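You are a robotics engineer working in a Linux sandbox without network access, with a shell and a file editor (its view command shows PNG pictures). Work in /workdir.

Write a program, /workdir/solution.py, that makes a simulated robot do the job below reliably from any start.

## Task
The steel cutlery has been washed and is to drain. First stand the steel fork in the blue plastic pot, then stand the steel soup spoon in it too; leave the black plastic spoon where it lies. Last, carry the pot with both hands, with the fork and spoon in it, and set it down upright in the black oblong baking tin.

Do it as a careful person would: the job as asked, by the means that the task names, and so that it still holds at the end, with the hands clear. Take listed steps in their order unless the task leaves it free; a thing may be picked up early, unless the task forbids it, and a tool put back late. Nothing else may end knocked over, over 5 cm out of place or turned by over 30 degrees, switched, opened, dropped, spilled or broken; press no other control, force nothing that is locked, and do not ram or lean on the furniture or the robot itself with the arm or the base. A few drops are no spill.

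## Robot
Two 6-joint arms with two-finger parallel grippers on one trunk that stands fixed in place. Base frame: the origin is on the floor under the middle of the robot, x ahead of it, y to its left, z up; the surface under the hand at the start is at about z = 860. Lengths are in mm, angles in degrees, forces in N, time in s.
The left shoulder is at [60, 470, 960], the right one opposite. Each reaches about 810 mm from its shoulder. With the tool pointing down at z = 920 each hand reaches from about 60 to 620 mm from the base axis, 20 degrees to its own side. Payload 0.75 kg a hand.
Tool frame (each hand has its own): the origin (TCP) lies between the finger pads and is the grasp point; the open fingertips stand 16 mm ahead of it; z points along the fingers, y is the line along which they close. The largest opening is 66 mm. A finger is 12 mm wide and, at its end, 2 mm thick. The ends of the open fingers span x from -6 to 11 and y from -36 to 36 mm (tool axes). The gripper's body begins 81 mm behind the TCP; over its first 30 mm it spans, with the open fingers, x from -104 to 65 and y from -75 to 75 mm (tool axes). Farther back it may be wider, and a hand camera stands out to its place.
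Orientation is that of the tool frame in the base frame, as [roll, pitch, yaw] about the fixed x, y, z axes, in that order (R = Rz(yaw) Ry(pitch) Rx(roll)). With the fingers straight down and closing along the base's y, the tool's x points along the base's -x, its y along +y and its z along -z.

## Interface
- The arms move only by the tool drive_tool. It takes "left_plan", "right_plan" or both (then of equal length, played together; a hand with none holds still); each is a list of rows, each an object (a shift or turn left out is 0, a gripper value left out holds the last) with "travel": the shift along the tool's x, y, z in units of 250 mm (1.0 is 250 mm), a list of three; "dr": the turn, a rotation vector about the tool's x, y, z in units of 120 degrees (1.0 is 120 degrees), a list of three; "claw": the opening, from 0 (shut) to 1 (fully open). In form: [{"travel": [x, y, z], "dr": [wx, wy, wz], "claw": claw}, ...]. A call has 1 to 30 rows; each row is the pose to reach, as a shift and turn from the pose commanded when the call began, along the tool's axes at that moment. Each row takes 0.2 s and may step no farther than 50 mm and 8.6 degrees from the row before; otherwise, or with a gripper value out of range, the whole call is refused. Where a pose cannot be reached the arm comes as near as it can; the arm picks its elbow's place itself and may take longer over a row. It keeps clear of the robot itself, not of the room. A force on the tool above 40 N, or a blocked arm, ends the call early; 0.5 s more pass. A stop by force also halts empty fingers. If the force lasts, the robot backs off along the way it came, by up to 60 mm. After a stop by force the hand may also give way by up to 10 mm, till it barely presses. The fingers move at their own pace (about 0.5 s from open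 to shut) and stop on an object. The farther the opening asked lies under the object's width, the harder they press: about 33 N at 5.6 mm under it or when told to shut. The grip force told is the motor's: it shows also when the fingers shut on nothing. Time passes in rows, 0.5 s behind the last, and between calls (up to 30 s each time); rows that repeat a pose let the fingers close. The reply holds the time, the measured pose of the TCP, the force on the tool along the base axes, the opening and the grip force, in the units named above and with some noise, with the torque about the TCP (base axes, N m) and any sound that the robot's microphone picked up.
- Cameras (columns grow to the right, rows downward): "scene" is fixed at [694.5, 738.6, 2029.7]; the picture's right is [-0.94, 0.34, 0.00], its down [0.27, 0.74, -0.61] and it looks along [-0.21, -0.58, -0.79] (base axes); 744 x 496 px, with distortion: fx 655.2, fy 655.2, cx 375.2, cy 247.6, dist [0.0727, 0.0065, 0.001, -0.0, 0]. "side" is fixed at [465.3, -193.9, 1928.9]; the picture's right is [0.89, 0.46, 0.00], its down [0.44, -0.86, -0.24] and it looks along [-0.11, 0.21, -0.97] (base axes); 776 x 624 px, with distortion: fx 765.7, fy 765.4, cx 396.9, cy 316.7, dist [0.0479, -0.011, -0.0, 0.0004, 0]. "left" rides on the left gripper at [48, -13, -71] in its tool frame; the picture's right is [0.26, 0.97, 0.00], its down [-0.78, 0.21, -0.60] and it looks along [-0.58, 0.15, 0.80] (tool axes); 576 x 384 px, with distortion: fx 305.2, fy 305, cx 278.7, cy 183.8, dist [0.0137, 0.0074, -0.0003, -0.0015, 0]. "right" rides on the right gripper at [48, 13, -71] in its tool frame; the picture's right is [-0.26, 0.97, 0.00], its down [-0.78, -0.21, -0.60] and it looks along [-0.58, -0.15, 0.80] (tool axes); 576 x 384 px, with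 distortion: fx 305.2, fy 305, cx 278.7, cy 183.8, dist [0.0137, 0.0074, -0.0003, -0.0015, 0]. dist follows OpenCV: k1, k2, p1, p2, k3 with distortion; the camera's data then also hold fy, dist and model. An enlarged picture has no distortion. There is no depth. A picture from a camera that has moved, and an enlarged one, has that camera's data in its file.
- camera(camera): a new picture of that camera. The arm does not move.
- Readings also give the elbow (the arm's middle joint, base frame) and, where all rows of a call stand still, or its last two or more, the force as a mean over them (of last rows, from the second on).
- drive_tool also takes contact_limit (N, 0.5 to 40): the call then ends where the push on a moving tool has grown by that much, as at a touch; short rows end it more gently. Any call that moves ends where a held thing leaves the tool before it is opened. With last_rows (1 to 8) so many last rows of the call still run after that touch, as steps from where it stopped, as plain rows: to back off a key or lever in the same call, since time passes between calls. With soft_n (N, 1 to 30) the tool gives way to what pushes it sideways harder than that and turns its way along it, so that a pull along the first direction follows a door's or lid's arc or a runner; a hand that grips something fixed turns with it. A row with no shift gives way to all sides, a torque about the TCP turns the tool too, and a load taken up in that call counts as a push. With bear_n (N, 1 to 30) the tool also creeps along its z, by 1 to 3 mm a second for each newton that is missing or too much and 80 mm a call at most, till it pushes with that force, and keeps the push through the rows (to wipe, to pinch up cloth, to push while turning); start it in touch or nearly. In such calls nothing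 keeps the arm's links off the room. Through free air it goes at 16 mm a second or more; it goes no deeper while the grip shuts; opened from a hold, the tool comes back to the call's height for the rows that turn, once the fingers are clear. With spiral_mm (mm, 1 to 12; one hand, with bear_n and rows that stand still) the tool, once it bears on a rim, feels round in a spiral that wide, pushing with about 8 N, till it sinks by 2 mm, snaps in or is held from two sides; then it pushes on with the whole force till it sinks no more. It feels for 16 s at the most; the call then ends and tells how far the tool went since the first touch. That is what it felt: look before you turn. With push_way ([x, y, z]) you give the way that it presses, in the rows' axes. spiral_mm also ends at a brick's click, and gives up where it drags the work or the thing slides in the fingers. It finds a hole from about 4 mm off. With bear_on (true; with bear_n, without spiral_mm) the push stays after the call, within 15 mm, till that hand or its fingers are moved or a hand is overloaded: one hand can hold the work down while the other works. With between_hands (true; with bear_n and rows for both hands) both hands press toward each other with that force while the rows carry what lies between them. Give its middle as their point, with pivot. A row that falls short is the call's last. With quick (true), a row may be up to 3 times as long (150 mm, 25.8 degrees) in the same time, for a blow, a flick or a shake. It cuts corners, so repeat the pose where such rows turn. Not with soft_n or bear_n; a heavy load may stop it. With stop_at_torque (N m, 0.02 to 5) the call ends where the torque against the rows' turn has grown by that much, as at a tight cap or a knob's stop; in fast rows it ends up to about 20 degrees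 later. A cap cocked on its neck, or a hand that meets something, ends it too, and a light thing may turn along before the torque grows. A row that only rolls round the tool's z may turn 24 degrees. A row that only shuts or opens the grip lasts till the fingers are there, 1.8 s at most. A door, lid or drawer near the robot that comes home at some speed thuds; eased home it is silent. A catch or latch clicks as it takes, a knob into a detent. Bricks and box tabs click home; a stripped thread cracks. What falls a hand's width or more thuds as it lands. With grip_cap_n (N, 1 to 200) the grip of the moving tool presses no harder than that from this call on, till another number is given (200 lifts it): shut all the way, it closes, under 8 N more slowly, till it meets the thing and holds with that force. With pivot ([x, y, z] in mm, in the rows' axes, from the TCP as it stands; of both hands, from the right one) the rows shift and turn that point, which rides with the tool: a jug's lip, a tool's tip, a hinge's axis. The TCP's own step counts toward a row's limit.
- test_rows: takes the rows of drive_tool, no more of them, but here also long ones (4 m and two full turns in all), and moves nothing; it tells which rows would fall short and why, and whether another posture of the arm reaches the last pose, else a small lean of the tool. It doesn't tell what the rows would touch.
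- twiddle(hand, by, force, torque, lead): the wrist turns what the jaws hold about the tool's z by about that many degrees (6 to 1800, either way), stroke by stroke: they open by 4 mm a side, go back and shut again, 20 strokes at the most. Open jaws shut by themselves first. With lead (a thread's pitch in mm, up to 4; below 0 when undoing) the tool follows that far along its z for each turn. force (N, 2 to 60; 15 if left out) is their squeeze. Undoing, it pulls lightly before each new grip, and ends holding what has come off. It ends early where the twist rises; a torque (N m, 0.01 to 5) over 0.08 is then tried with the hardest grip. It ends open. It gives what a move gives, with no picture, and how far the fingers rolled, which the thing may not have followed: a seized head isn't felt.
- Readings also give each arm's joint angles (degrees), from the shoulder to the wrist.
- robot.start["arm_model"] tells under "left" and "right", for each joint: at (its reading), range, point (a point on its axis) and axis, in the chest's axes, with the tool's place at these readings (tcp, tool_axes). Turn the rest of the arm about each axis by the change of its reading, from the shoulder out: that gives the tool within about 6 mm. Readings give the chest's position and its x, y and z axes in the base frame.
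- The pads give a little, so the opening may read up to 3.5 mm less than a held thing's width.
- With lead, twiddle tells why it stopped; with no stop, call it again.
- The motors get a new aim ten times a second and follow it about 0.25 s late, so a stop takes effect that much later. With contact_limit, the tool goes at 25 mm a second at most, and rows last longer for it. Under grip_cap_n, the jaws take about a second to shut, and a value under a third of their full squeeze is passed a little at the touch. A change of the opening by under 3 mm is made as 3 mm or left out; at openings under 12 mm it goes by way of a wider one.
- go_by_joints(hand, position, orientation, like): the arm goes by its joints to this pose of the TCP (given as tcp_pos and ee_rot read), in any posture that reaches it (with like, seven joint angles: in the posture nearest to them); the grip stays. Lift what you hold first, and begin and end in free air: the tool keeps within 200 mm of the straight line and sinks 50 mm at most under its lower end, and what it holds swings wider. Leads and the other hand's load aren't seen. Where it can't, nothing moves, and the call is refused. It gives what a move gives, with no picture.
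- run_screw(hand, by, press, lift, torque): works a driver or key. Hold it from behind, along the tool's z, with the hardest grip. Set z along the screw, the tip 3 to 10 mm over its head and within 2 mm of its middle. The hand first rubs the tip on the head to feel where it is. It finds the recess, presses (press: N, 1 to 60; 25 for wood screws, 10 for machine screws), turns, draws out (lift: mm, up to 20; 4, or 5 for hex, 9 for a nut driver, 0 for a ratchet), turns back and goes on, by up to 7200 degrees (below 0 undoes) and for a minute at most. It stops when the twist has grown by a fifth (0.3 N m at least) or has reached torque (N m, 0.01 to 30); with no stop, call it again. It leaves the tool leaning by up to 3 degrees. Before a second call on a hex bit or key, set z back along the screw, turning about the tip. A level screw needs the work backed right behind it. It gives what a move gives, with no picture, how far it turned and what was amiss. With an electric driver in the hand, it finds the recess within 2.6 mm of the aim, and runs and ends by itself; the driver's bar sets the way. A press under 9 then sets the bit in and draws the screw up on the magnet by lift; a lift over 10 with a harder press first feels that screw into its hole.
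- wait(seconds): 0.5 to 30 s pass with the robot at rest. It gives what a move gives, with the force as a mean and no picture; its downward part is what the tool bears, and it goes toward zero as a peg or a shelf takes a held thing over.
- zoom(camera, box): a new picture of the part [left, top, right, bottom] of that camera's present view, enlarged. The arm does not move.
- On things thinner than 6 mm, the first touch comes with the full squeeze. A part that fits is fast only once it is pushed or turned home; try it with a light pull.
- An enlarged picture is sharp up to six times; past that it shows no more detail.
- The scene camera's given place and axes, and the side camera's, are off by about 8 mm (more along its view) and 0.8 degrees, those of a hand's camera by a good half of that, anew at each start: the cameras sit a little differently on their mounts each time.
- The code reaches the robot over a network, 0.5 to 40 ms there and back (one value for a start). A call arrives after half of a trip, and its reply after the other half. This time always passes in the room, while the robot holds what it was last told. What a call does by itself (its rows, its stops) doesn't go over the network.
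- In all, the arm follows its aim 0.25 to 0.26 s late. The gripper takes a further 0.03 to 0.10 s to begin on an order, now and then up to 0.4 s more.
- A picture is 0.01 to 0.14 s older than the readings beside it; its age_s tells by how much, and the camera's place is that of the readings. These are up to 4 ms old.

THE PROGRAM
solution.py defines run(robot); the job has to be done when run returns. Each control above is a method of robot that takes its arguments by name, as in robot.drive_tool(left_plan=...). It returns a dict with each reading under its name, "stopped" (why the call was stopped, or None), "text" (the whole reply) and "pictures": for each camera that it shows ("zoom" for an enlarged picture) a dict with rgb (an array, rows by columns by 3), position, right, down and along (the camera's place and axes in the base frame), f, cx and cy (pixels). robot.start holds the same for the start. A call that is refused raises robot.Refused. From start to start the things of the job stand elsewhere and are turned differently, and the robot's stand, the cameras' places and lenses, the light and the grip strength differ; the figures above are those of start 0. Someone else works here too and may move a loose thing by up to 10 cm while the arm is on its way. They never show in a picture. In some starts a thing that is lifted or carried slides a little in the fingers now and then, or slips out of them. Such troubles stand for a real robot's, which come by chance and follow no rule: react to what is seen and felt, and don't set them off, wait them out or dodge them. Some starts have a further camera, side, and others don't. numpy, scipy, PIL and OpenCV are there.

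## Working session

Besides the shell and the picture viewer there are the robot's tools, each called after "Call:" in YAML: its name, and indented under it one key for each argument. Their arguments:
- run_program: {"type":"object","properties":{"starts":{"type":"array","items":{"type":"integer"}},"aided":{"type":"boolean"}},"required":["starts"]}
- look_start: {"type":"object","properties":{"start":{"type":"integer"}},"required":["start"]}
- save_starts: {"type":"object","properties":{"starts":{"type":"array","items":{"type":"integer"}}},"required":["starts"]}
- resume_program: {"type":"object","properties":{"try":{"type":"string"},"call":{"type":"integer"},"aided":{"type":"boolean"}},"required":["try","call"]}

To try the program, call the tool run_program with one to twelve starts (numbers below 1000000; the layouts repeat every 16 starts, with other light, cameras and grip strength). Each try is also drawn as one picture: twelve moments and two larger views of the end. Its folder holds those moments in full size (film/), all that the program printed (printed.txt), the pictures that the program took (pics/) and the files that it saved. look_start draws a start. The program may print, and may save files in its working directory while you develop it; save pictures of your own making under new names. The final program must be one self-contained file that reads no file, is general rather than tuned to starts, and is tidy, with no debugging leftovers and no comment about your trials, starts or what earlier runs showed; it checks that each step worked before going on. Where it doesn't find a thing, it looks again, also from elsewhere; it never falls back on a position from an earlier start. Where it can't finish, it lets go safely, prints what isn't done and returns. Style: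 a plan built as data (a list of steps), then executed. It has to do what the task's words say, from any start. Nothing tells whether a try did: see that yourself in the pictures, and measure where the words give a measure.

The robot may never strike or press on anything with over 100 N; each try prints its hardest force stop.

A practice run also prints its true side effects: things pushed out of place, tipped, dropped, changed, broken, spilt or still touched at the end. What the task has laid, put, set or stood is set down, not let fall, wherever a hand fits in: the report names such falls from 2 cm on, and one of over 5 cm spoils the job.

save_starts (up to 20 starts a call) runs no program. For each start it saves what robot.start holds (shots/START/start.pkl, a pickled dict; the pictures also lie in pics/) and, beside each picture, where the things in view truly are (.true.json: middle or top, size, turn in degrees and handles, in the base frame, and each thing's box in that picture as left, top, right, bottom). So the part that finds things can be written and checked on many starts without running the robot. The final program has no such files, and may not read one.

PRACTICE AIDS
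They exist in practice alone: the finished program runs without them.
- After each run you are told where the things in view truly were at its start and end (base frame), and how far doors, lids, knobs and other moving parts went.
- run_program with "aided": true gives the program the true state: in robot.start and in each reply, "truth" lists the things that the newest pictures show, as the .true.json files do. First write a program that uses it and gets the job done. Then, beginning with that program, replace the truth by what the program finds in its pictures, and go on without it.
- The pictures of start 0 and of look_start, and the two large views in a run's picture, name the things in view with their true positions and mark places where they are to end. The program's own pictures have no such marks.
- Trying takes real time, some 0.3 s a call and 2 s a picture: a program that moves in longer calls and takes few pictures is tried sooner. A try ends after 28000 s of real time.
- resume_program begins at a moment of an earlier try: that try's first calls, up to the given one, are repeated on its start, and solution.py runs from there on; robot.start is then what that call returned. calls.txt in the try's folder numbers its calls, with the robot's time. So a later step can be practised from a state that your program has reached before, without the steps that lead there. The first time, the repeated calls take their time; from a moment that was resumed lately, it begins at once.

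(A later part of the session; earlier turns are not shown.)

View /workdir/runs/010_start0/film.png

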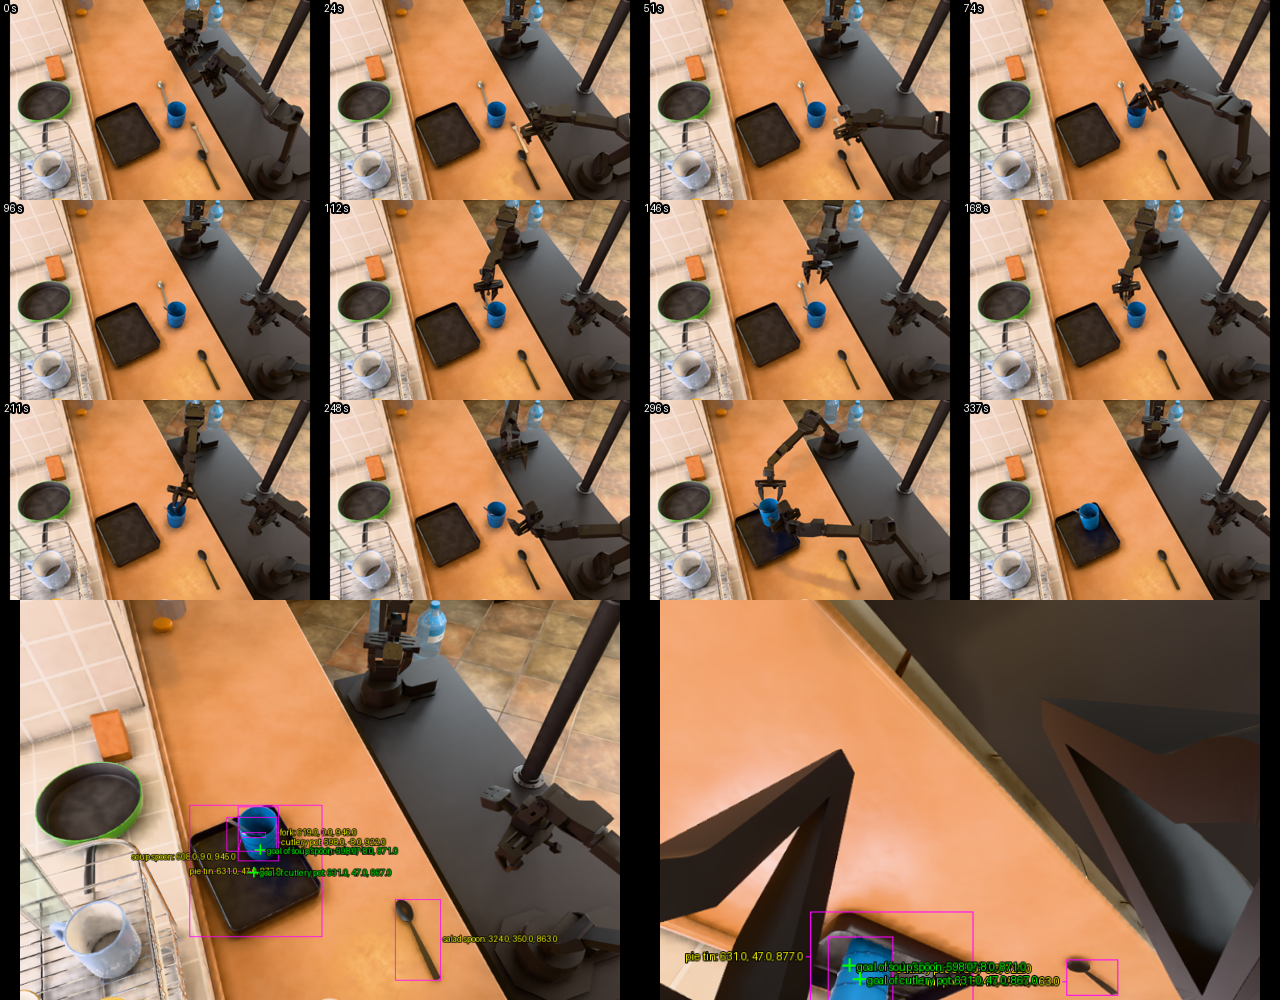

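```bash
cd /workdir && ls runs/010_start0; cut -c1-200 runs/010_start0/trace.txt | sed -n '/== take the pot/,$p' | grep -v "park" | head -150
```

```text
calls.txt
film
film.png
pics
printed.txt
solution.py
trace.txt
== take the pot in both hands
   [185] best_of sight 1.00/0.94 [] -> <[376.5  64.3 860. ] h-0 t0.0>
   [185] best_of find_tin 1.00/1.00 1.00/0.41 1.00/0.43 [] -> <[635.1  55.  859.2] h99 t0.1>
   [185] survey  [] -> {pot: <[376.5  64.3 860. ] h-0 t0.0>, tin: <[635.1  55.  859.2] h99 t0.1>}
   [185] choose_headings  [] -> {left: -70, right: 70}
[186] t=238.2 travel<take_pot l n=30 p=[ 241.8  155.1 1071.3] d=[-94.8 -18.8   7.7] dR=[  5.7   9.4 -16.1] F=[0.6, 0.3, 6.9] gap=66.0 g=0.0
[187] t=241.5 travel<take_pot l n=14 p=[ 337.5  174.1 1063.7] d=[0.9 0.2 0.1] dR=[ 0.2 -0.2 -0.1] F=[-0.7, 1.2, 3.4] gap=66.0 g=0.1
[188] t=248.1 travel<take_pot r n=30 p=[ 221.5  -63.1 1088.7] d=[-115.1  -17.7   25.2] dR=[-5.6  9.3 18.6] F=[-7.5, -11.0, -3.3] gap=66.0 g=0.0
[189] t=251.8 travel<take_pot r n=16 p=[ 336.6  -46.1 1063.8] d=[-0.  -0.7  0.3] dR=[-0.2 -0.1  0.3] F=[-8.8, -10.0, -0.3] gap=66.0 g=0.1
[192] t=254.4 move<settle<take_pot l n=10 p=[337.9 174.2 955.2] d=[1.3 0.3 1.6] dR=[ 0.4 -0.1  0.1] F=[0.8, -0.7, 7.8] gap=66.0 g=0.0
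[192] t=254.4 move<settle<take_pot r n=10 p=[339.1 -46.2 955.2] d=[ 2.5 -0.8  1.7] dR=[-0.  -0.3 -0.1] F=[0.4, 2.0, 7.3] gap=66.0 g=0.1
[193] t=255.7 move<settle<take_pot l n=3 p=[336.  173.3 953.4] d=[ 0.6 -0.3  1.4] dR=[ 0.3  0.1 -0. ] F=[0.1, -1.4, 6.9] gap=66.0 g=0.1
[193] t=255.7 move<settle<take_pot r n=3 p=[335.8 -44.2 953.6] d=[1.6 0.4 1.8] dR=[-0.1 -0.4 -0.2] F=[1.9, 1.9, 6.2] gap=66.0 g=0.0
   [194] best_of pot_near 0.72/0.85 0.72/0.85 0.72/0.84 [] -> <[375.   51.2 863.9] h0 t2.4>
   [195] best_of pot_near 0.80/0.80 0.76/0.59 0.80/0.83 [] -> <[386.7  54.1 869.5] h-0 t2.1>
[198] t=258.1 move<settle<take_pot l n=6 p=[347.5 125.1 958.6] d=[-0.8 -1.6  1.2] dR=[-0.1  0.   0.2] F=[-8.4, 9.2, 2.8] gap=66.0 g=0.0
[198] t=258.1 move<settle<take_pot r n=6 p=[357.4 -19.6 962.7] d=[-0.2 -0.8 -0.3] dR=[-0.2 -0.1  0. ] F=[-9.9, -11.9, 1.8] gap=66.0 g=0.0
[199] t=259.2 move<settle<take_pot l n=3 p=[349.4 128.8 956.5] d=[0.2 0.4 0.3] dR=[ 0.3 -0.  -0.2] F=[-2.9, -1.1, 4.5] gap=66.0 g=0.1
[199] t=259.2 move<settle<take_pot r n=3 p=[358.3 -19.2 963.1] d=[ 0.5 -1.1 -0.1] dR=[-0.2  0.1 -0.1] F=[-9.2, -11.8, 2.6] gap=66.0 g=0.1
[200] t=260.4 move<settle<take_pot l n=3 p=[349.5 127.2 957.5] d=[1.4 0.9 0.4] dR=[ 0.2 -0.2 -0. ] F=[-1.1, 3.9, -3.7] gap=66.0 g=0.0
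[200] t=260.4 move<settle<take_pot r n=3 p=[357.1 -17.6 963.2] d=[-0.   0.1  0.1] dR=[-0.2  0.  -0.1] F=[-4.6, -9.1, 2.5] gap=66.0 g=0.1
   [201] best_of pot_near 0.53/0.88 0.52/0.89 0.53/0.90 [] -> <[373.7  51.8 864.3] h-0 t3.0>
   [202] best_of pot_near 0.54/0.82 0.54/0.82 0.54/0.82 [] -> <[385.4  56.3 869. ] h-0 t1.8>
[203] t=262.4 move<settle<take_pot l n=5 p=[354.2 109.2 957. ] d=[-1.4  1.6 -0.7] dR=[ 0.1 -0.  -0.1] F=[-9.3, 9.6, 3.3] gap=66.0 g=0.1
[203] t=262.4 move<settle<take_pot r n=5 p=[365.5   1.  961.8] d=[ 0.7 -2.  -0.8] dR=[-0.3  0.  -0.2] F=[-8.7, -13.6, 1.4] gap=66.0 g=0.1
[204] t=263.5 move<settle<take_pot l n=3 p=[355.6 107.3 957.9] d=[-1.5  1.3 -0.5] dR=[ 0.  -0.1 -0.1] F=[-9.2, 8.6, 1.9] gap=66.0 g=0.1
[204] t=263.5 move<settle<take_pot r n=3 p=[364.8   3.5 962.1] d=[ 0.6 -1.4 -1.2] dR=[-0.4  0.1 -0.2] F=[-8.6, -12.0, 1.6] gap=66.0 g=0.0
[205] t=265.0 move<take_pot l n=5 p=[361.3 100.9 957.4] d=[ 1.5  2.4 -1. ] dR=[ 0.3 -0.   0.3] F=[-10.2, 14.2, 2.8] gap=66.0 g=0.7
[205] t=265.0 move<take_pot r n=5 p=[369.2   8.8 961.7] d=[ 2.3 -3.6 -1.6] dR=[-0.6  0.1 -0.7] F=[-9.4, -18.5, 2.0] gap=66.0 g=0.2
[206] t=267.0 grip<take_pot l n=7 p=[362.3 100.6 957.2] d=[ 2.5  2.1 -1.2] dR=[0.3 0.2 0.7] F=[-7.6, 13.3, 4.2] gap=66.0 g=0.5
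[206] t=267.0 grip<take_pot r n=7 p=[370.1   9.  961.5] d=[ 3.2 -3.4 -1.8] dR=[-0.6  0.2 -0.9] F=[-7.3, -17.4, 2.1] gap=66.0 g=0.3
[207] t=268.9 grip<take_pot l n=7 p=[363.  101.3 957.2] d=[ 3.2  2.8 -1.2] dR=[0.3 0.5 0.8] F=[-8.4, 17.6, 1.6] gap=66.0 g=0.7
[207] t=268.9 grip<take_pot r n=7 p=[370.9   9.8 961.6] d=[ 4.  -2.6 -1.7] dR=[-0.4 -0.1 -1.1] F=[-5.7, -20.8, 6.3] gap=66.0 g=0.2
[208] t=271.0 grip<take_pot l n=7 p=[364.1 101.6 957.2] d=[ 4.3  3.1 -1.2] dR=[0.3 0.2 1. ] F=[-6.5, 18.2, 3.4] gap=63.9 g=6.3
[208] t=271.0 grip<take_pot r n=7 p=[372.    8.7 961.1] d=[ 5.1 -3.7 -2.2] dR=[-0.4  0.3 -1.2] F=[-4.4, -21.4, 1.3] gap=63.9 g=6.2
      TRUTH [209] fork ([402.0, 66.0, 942.0], 171.0, 57) [861.0, 1024.0]
      TRUTH [209] cutlery pot ([380.0, 58.0, 918.0], -90.0, 1) [860.0, 977.0]
      TRUTH [209] soup spoon ([391.0, 75.0, 942.0], -134.0, 56) [861.0, 1023.0]
== set the pot down in the tin
[211] t=272.6 move<shift_pot<carry_pot l n=4 p=[361.8 101.5 963.5] d=[ 2.   3.  -2.8] dR=[0.6 0.3 0.5] F=[-0.2, 12.8, -10.8] gap=63.2 g=4.2
[211] t=272.6 move<shift_pot<carry_pot r n=4 p=[369.6   8.2 960.3] d=[  2.7  -4.2 -10.9] dR=[-1.1  0.9 -0.7] F=[1.8, -11.2, -11.5] gap=63.2 g=4.3
[212] t=274.4 move<shift_pot<carry_pot l n=6 p=[363.5 102.4 969.1] d=[ 2.3  3.7 -6. ] dR=[0.7 0.6 0.7] F=[0.4, 8.9, -12.7] gap=63.2 g=4.2
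[212] t=274.4 move<shift_pot<carry_pot r n=6 p=[371.    9.3 978.3] d=[ 2.6 -3.3 -5.9] dR=[-0.8  0.4 -0.6] F=[2.7, -11.5, -7.6] gap=63.2 g=4.6
[213] t=275.9 move<shift_pot<carry_pot l n=5 p=[364.  102.9 978.2] d=[ 2.4  4.6 -7. ] dR=[0.8 0.7 0.9] F=[0.9, 10.9, -12.1] gap=63.5 g=4.5
[213] t=275.9 move<shift_pot<carry_pot r n=5 p=[371.    9.9 987.1] d=[ 2.  -2.3 -4.1] dR=[-0.6  0.3 -0.5] F=[1.4, -10.7, -8.5] gap=63.5 g=4.5
[214] t=277.5 move<shift_pot<carry_pot l n=5 p=[364.4 101.2 992. ] d=[ 2.8  3.7 -2.6] dR=[0.5 0.3 0.9] F=[-1.1, 11.3, -9.4] gap=63.5 g=5.0
[214] t=277.5 move<shift_pot<carry_pot r n=5 p=[371.7   8.2 989.1] d=[ 2.1 -3.3 -8.5] dR=[-0.8  0.6 -0.7] F=[1.6, -9.6, -9.7] gap=63.5 g=4.7
[215] t=279.1 move<shift_pot<carry_pot l n=5 p=[366.  102.  996.6] d=[ 4.6  4.3 -3.9] dR=[0.6 0.2 0.9] F=[0.7, 11.6, -9.0] gap=63.5 g=4.9
[215] t=279.1 move<shift_pot<carry_pot r n=5 p=[373.1   9.3 996.2] d=[  3.3  -2.5 -11.3] dR=[-1.   0.7 -0.7] F=[0.3, -13.0, -10.5] gap=63.5 g=4.9
[216] t=280.6 move<shift_pot<carry_pot l n=5 p=[ 365.1  102.2 1001.6] d=[ 4.8  4.8 -6.7] dR=[0.7 0.6 0.8] F=[3.1, 11.9, -11.9] gap=63.2 g=3.8
[216] t=280.6 move<shift_pot<carry_pot r n=5 p=[ 371.2    8.9 1013.5] d=[ 2.1 -2.6 -4.4] dR=[-0.4  0.2 -0.4] F=[0.2, -11.5, -6.7] gap=63.2 g=4.0
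[217] t=282.1 move<shift_pot<carry_pot l n=5 p=[ 365.1  102.4 1011.3] d=[ 5.4  5.3 -6.5] dR=[0.7 0.5 0.9] F=[3.2, 14.1, -11.5] gap=63.5 g=5.1
[217] t=282.1 move<shift_pot<carry_pot r n=5 p=[ 371.3    8.9 1017.7] d=[ 1.7 -2.4 -4.9] dR=[-0.3  0.2 -0.4] F=[0.1, -11.8, -7.8] gap=63.5 g=5.2
      TRUTH [218] fork ([403.0, 66.0, 998.0], 175.0, 57) [916.0, 1080.0]
      TRUTH [218] cutlery pot ([381.0, 57.0, 974.0], -90.0, 2) [914.0, 1034.0]
      TRUTH [218] soup spoon ([392.0, 75.0, 997.0], -131.0, 55) [917.0, 1077.0]
      TRUTH [219] cutlery pot ([381.0, 57.0, 975.0], -90.0, 2) [915.0, 1035.0]
[220] t=283.8 move<shift_pot<carry_pot l n=4 p=[ 384.7   96.  1017.3] d=[ 4.4  5.  -1. ] dR=[0.6 0.1 1.1] F=[-11.4, 18.8, -1.0] gap=63.7 g=5.4
[220] t=283.8 move<shift_pot<carry_pot r n=4 p=[ 390.9    3.1 1020.2] d=[-0.3 -2.1 -1.4] dR=[-0.4  0.4 -0.4] F=[-13.6, -24.1, -0.5] gap=63.7 g=5.4
[221] t=285.1 move<shift_pot<carry_pot l n=4 p=[ 407.3   90.6 1014.9] d=[ 5.5  5.6 -0.3] dR=[0.4 0.1 1.1] F=[-10.7, 17.7, -1.2] gap=63.5 g=4.8
[221] t=285.1 move<shift_pot<carry_pot r n=4 p=[ 413.8   -2.6 1014.6] d=[ 0.1 -1.9 -4.6] dR=[-0.6  0.4 -0.3] F=[-14.4, -23.3, -1.9] gap=63.5 g=5.2
[222] t=286.5 move<shift_pot<carry_pot l n=4 p=[ 426.6   84.5 1012.4] d=[ 4.2  5.7 -1.2] dR=[0.5 0.2 1.2] F=[-12.4, 17.3, -1.3] gap=63.5 g=5.0
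[222] t=286.5 move<shift_pot<carry_pot r n=4 p=[ 433.2   -9.  1017.1] d=[-2.  -2.2 -3. ] dR=[-0.6  0.2 -0.1] F=[-14.3, -20.6, -0.9] gap=63.5 g=4.7
[223] t=287.8 move<shift_pot<carry_pot l n=4 p=[ 449.4   79.6 1011.2] d=[ 5.2  6.7 -2.3] dR=[0.5 0.2 1.3] F=[-13.0, 18.3, -1.3] gap=63.5 g=4.9
[223] t=287.8 move<shift_pot<carry_pot r n=4 p=[ 455.9  -13.9 1016.2] d=[-1.9 -1.2 -3.3] dR=[-0.6  0.2 -0.1] F=[-17.6, -22.7, -1.2] gap=63.7 g=5.4
[224] t=289.1 move<shift_pot<carry_pot l n=4 p=[ 470.8   72.9 1012. ] d=[ 5.9  6.5 -2.1] dR=[0.5 0.2 1.3] F=[-14.1, 17.9, -1.5] gap=63.5 g=5.1
[224] t=289.1 move<shift_pot<carry_pot r n=4 p=[ 477.1  -20.3 1017.3] d=[-2.3 -1.3 -2.2] dR=[-0.6  0.2 -0.2] F=[-18.0, -22.8, -2.4] gap=63.5 g=5.0
[225] t=290.5 move<shift_pot<carry_pot l n=4 p=[ 492.5   67.2 1013.8] d=[ 6.9  6.8 -0.5] dR=[ 0.3 -0.   1.5] F=[-13.5, 18.7, -0.7] gap=63.7 g=5.2
[225] t=290.5 move<shift_pot<carry_pot r n=4 p=[ 498.7  -26.1 1012.5] d=[-2.3 -1.1 -6.2] dR=[-0.8  0.2 -0.1] F=[-19.1, -22.4, -1.6] gap=63.5 g=4.6
[226] t=291.9 move<shift_pot<carry_pot l n=4 p=[ 513.7   62.  1012.1] d=[ 7.8  7.7 -1.2] dR=[0.4 0.3 1.7] F=[-14.8, 19.3, -1.1] gap=63.5 g=5.0
[226] t=291.9 move<shift_pot<carry_pot r n=4 p=[ 520.   -31.3 1017.1] d=[-2.4 -0.3 -3.8] dR=[-0.7  0.1  0.1] F=[-21.6, -21.8, -2.1] gap=63.5 g=4.8
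[227] t=293.2 move<shift_pot<carry_pot l n=4 p=[ 533.5   56.6 1012.5] d=[ 7.3  8.8 -0.9] dR=[0.3 0.1 1.5] F=[-16.4, 18.9, -1.4] gap=63.5 g=4.1
[227] t=293.2 move<shift_pot<carry_pot r n=4 p=[ 539.8  -36.9 1015.8] d=[-3.8  0.5 -4.5] dR=[-0.7  0.4  0.3] F=[-21.5, -21.4, -2.9] gap=63.5 g=4.4
[228] t=294.6 move<shift_pot<carry_pot l n=4 p=[ 555.1   50.6 1009.3] d=[ 7.8  9.4 -3.9] dR=[0.4 0.3 1.9] F=[-16.8, 19.5, -1.4] gap=63.5 g=5.4
[228] t=294.6 move<shift_pot<carry_pot r n=4 p=[ 561.3  -43.  1017.4] d=[-4.4  0.9 -3.1] dR=[-0.8  0.3  0.5] F=[-23.9, -21.1, -3.1] gap=63.5 g=4.6
[229] t=295.9 move<shift_pot<carry_pot l n=4 p=[ 576.7   46.3 1014.3] d=[ 8.5 11.6 -0.7] dR=[0.2 0.  1.5] F=[-16.7, 19.3, -1.9] gap=63.2 g=4.3
[229] t=295.9 move<shift_pot<carry_pot r n=4 p=[ 582.4  -47.2 1015.7] d=[-5.2  3.2 -4.1] dR=[-0.8  0.5  0.6] F=[-26.5, -22.3, -4.8] gap=63.5 g=4.5
      TRUTH [230] fork ([615.0, 11.0, 999.0], 168.0, 58) [916.0, 1081.0]
      TRUTH [230] cutlery pot ([594.0, 4.0, 974.0], -89.0, 3) [914.0, 1034.0]
      TRUTH [230] soup spoon ([604.0, 20.0, 998.0], -135.0, 59) [915.0, 1082.0]
      TRUTH [231] soup spoon ([605.0, 20.0, 998.0], -135.0, 59) [915.0, 1082.0]
      TRUTH [233] fork ([616.0, 11.0, 999.0], 168.0, 58) [916.0, 1081.0]
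[234] t=297.6 move<shift_pot<carry_pot l n=5 p=[ 578.7   45.  1005. ] d=[11.1 12.  -1. ] dR=[0.2 0.  1.7] F=[4.5, 11.7, 4.3] gap=63.2 g=4.1
[234] t=297.6 move<shift_pot<carry_pot r n=5 p=[ 584.8  -49.3 1012.1] d=[-3.6  2.6 -0.1] dR=[-0.4 -0.3  0.9] F=[2.2, -8.3, 7.0] gap=63.0 g=3.3
[235] t=299.1 move<shift_pot<carry_pot l n=5 p=[576.7  44.6 997.7] d=[10.9 12.2 -0.1] dR=[ 0.1 -0.   1.7] F=[8.1, 9.1, 4.7] gap=63.2 g=4.2
[235] t=299.1 move<shift_pot<carry_pot r n=5 p=[ 583.4  -49.5 1000.5] d=[-4.4  2.9 -1.7] dR=[-0.7 -0.   0.8] F=[1.2, -7.1, 4.9] gap=63.0 g=3.3
[236] t=300.4 move<shift_pot<carry_pot l n=4 p=[577.1  44.3 992. ] d=[11.9 12.3  2.6] dR=[ 0.  -0.1  1.8] F=[8.1, 9.4, 6.4] gap=63.2 g=4.2
[236] t=300.4 move<shift_pot<carry_pot r n=4 p=[584.1 -49.6 990.6] d=[-3.9  3.2 -3.8] dR=[-0.9  0.   0.7] F=[-0.3, -8.5, 4.4] gap=63.0 g=3.4
[237] t=302.0 move<shift_pot<carry_pot l n=5 p=[577.   44.8 980.1] d=[12.6 13.1  0.4] dR=[0.2 0.1 2.1] F=[8.4, 9.4, 4.7] gap=63.2 g=4.8
[237] t=302.0 move<shift_pot<carry_pot r n=5 p=[584.4 -49.3 985.3] d=[-3.3  3.7 -2.6] dR=[-0.8 -0.1  0.8] F=[-0.8, -6.8, 4.4] gap=63.0 g=3.3
[238] t=303.3 move<shift_pot<carry_pot l n=4 p=[575.7  44.  972.2] d=[12.1 12.9 -0.2] dR=[0.2 0.3 1.9] F=[5.2, 10.7, 5.0] gap=63.0 g=3.8
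[238] t=303.3 move<shift_pot<carry_pot r n=4 p=[582.7 -50.  978.4] d=[-4.6  3.5 -1.4] dR=[-0.6  0.1  0.6] F=[1.7, -6.8, 6.2] gap=63.0 g=3.7
[239] t=304.2 move<lower_to_touch<set_pot_down l n=2 p=[575.9  44.  970.4] d=[12.3 12.9 -0. ] dR=[0.1 0.2 2. ] F=[7.1, 10.4, 4.6] gap=63.0 g=4.0
[239] t=304.2 move<lower_to_touch<set_pot_down r n=2 p=[582.9 -50.3 977.4] d=[-4.4  3.2 -0.4] dR=[-0.5 -0.   0.6] F=[-0.6, -7.8, 4.4] gap=63.0 g=3.4
[240] t=305.2 move<lower_to_touch<set_pot_down l n=2 p=[575.3  43.9 968.2] d=[11.7 12.8 -0.2] dR=[0.2 0.3 2. ] F=[3.6, 11.2, 3.8] gap=63.2 g=4.2
[240] t=305.2 move<lower_to_touch<set_pot_down r n=2 p=[582.8 -50.1 975.1] d=[-4.5  3.4 -0.7] dR=[-0.6 -0.1  0.8] F=[0.6, -8.2, 5.6] gap=63.0 g=3.8
[241] t=306.1 move<lower_to_touch<set_pot_down l n=2 p=[575.1  43.8 963.9] d=[11.5 12.7 -2.5] dR=[0.3 0.5 2. ] F=[2.9, 12.0, 3.7] gap=63.2 g=3.5
[241] t=306.1 move<lower_to_touch<set_pot_down r n=2 p=[582.7 -50.2 972.3] d=[-4.6  3.3 -1.5] dR=[-0.5 -0.   0.6] F=[0.2, -7.5, 5.1] gap=63.0 g=3.9
[242] t=307.0 move<lower_to_touch<set_pot_down l n=2 p=[575.1  43.9 963. ] d=[11.5 12.8 -1.4] dR=[0.2 0.5 2. ] F=[10.4, 9.0, 4.8] gap=63.2 g=4.0
[242] t=307.0 move<lower_to_touch<set_pot_down r n=2 p=[582.9 -50.2 968.8] d=[-4.4  3.3 -3. ] dR=[-0.7  0.1  0.8] F=[-4.2, -9.6, 4.5] gap=63.0 g=3.7
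[243] t=307.9 move<lower_to_touch<set_pot_down l n=2 p=[575.1  44.  962.1] d=[11.5 12.9 -0.3] dR=[0.2 0.3 2. ] F=[7.7, 9.7, 3.6] gap=63.2 g=3.7
[243] t=307.9 move<lower_to_touch<set_pot_down r n=2 p=[582.5 -50.4 967.4] d=[-4.8  3.1 -2.4] dR=[-0.6  0.1  0.7] F=[0.9, -7.3, 5.5] gap=63.2 g=4.5
[244] t=308.9 move<lower_to_touch<set_pot_down l n=2 p=[575.   43.6 960.6] d=[11.4 12.5  0.2] dR=[0.2 0.4 2. ] F=[-7.6, 18.4, 4.8] gap=63.2 g=3.8
[244] t=308.9 move<lower_to_touch<set_pot_down r n=2 p=[582.6 -50.1 966.1] d=[-4.7  3.4 -1.7] dR=[-0.5  0.2  0.7] F=[3.7, -6.4, 5.8] gap=63.0 g=3.9
[245] t=309.8 move<lower_to_touch<set_pot_down l n=2 p=[575.4  43.3 960.4] d=[11.8 12.2  2. ] dR=[0.1 0.1 1.9] F=[3.3, 13.0, 5.3] gap=63.2 g=3.7
[245] t=309.8 move<lower_to_touch<set_pot_down r n=2 p=[582.9 -50.5 965.9] d=[-4.4  3.   0.1] dR=[-0.4  0.1  0.6] F=[2.5, -6.8, 5.3] gap=63.0 g=4.7
[246] t=310.7 move<lower_to_touch<set_pot_down l n=2 p=[575.6  43.2 960. ] d=[12.  12.1  3.6] dR=[-0.   0.   1.9] F=[-1.0, 15.0, 5.0] gap=63.2 g=4.0
[246] t=310.7 move<lower_to_touch<set_pot_down r n=2 p=[583.1 -50.6 965.5] d=[-4.2  2.9  1.7] dR=[-0.3 -0.1  0.6] F=[1.8, -8.5, 7.6] gap=63.2 g=4.1
[247] t=312.7 grip<set_pot_down<carry_pot l n=7 p=[571.5  38.2 953.5] d=[ 7.9  7.1 -2.9] dR=[0.3 0.2 1.3] F=[-0.8, 5.6, 4.1] gap=66.0 g=0.1
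[247] t=312.7 grip<set_pot_down<carry_pot r n=7 p=[587.4 -56.5 960.5] d=[ 0.1 -3.  -3.3] dR=[-0.5  0.1 -0.1] F=[2.5, -0.5, 3.9] gap=66.0 g=0.0
[248] t=314.8 move<set_pot_down<carry_pot l n=8 p=[548.7  73.3 962.9] d=[ 0.4 -0.1 -1.5] dR=[-0.   0.1  0.3] F=[18.2, -10.8, -4.5] gap=66.0 g=0.1
[248] t=314.8 move<set_pot_down<carry_pot r n=8 p=[571.8 -95.9 967.9] d=[-0.1 -0.1 -3.9] dR=[-0.1 -0.   0. ] F=[20.4, 11.2, -5.1] gap=66.0 g=0.1
      TRUTH [257] fork ([619.0, 0.0, 946.0], 173.0, 58) [863.0, 1029.0]
      TRUTH [257] cutlery pot ([598.0, -8.0, 922.0], -88.0, 0) [864.0, 979.0]
      TRUTH [257] soup spoon ([608.0, 9.0, 945.0], -131.0, 57) [864.0, 1027.0]
   [258] best_of sight 1.00/0.47 [] -> None
   [258] best_of find_tin 1.00/1.00 1.00/0.44 1.00/0.44 [] -> <[635.5  55.3 858.8] h99 t0.2>
   [258] best_of sight 1.00/0.71 [] -> <[592.1 -16.2 860.1] h-0 t0.0>
   [258] best_of find_tin 0.90/0.72 0.89/0.45 0.89/0.46 [] -> <[621.1  35.4 858.1] h99 t1.4>
   [258] survey  [] -> {pot: <[592.1 -16.2 860.1] h-0 t0.0>, tin: <[635.5  55.3 858.8] h99 t0.2>}
== take the left hand away
== take the right hand away
The pot stands in the tin with the fork and the spoon in it.
```

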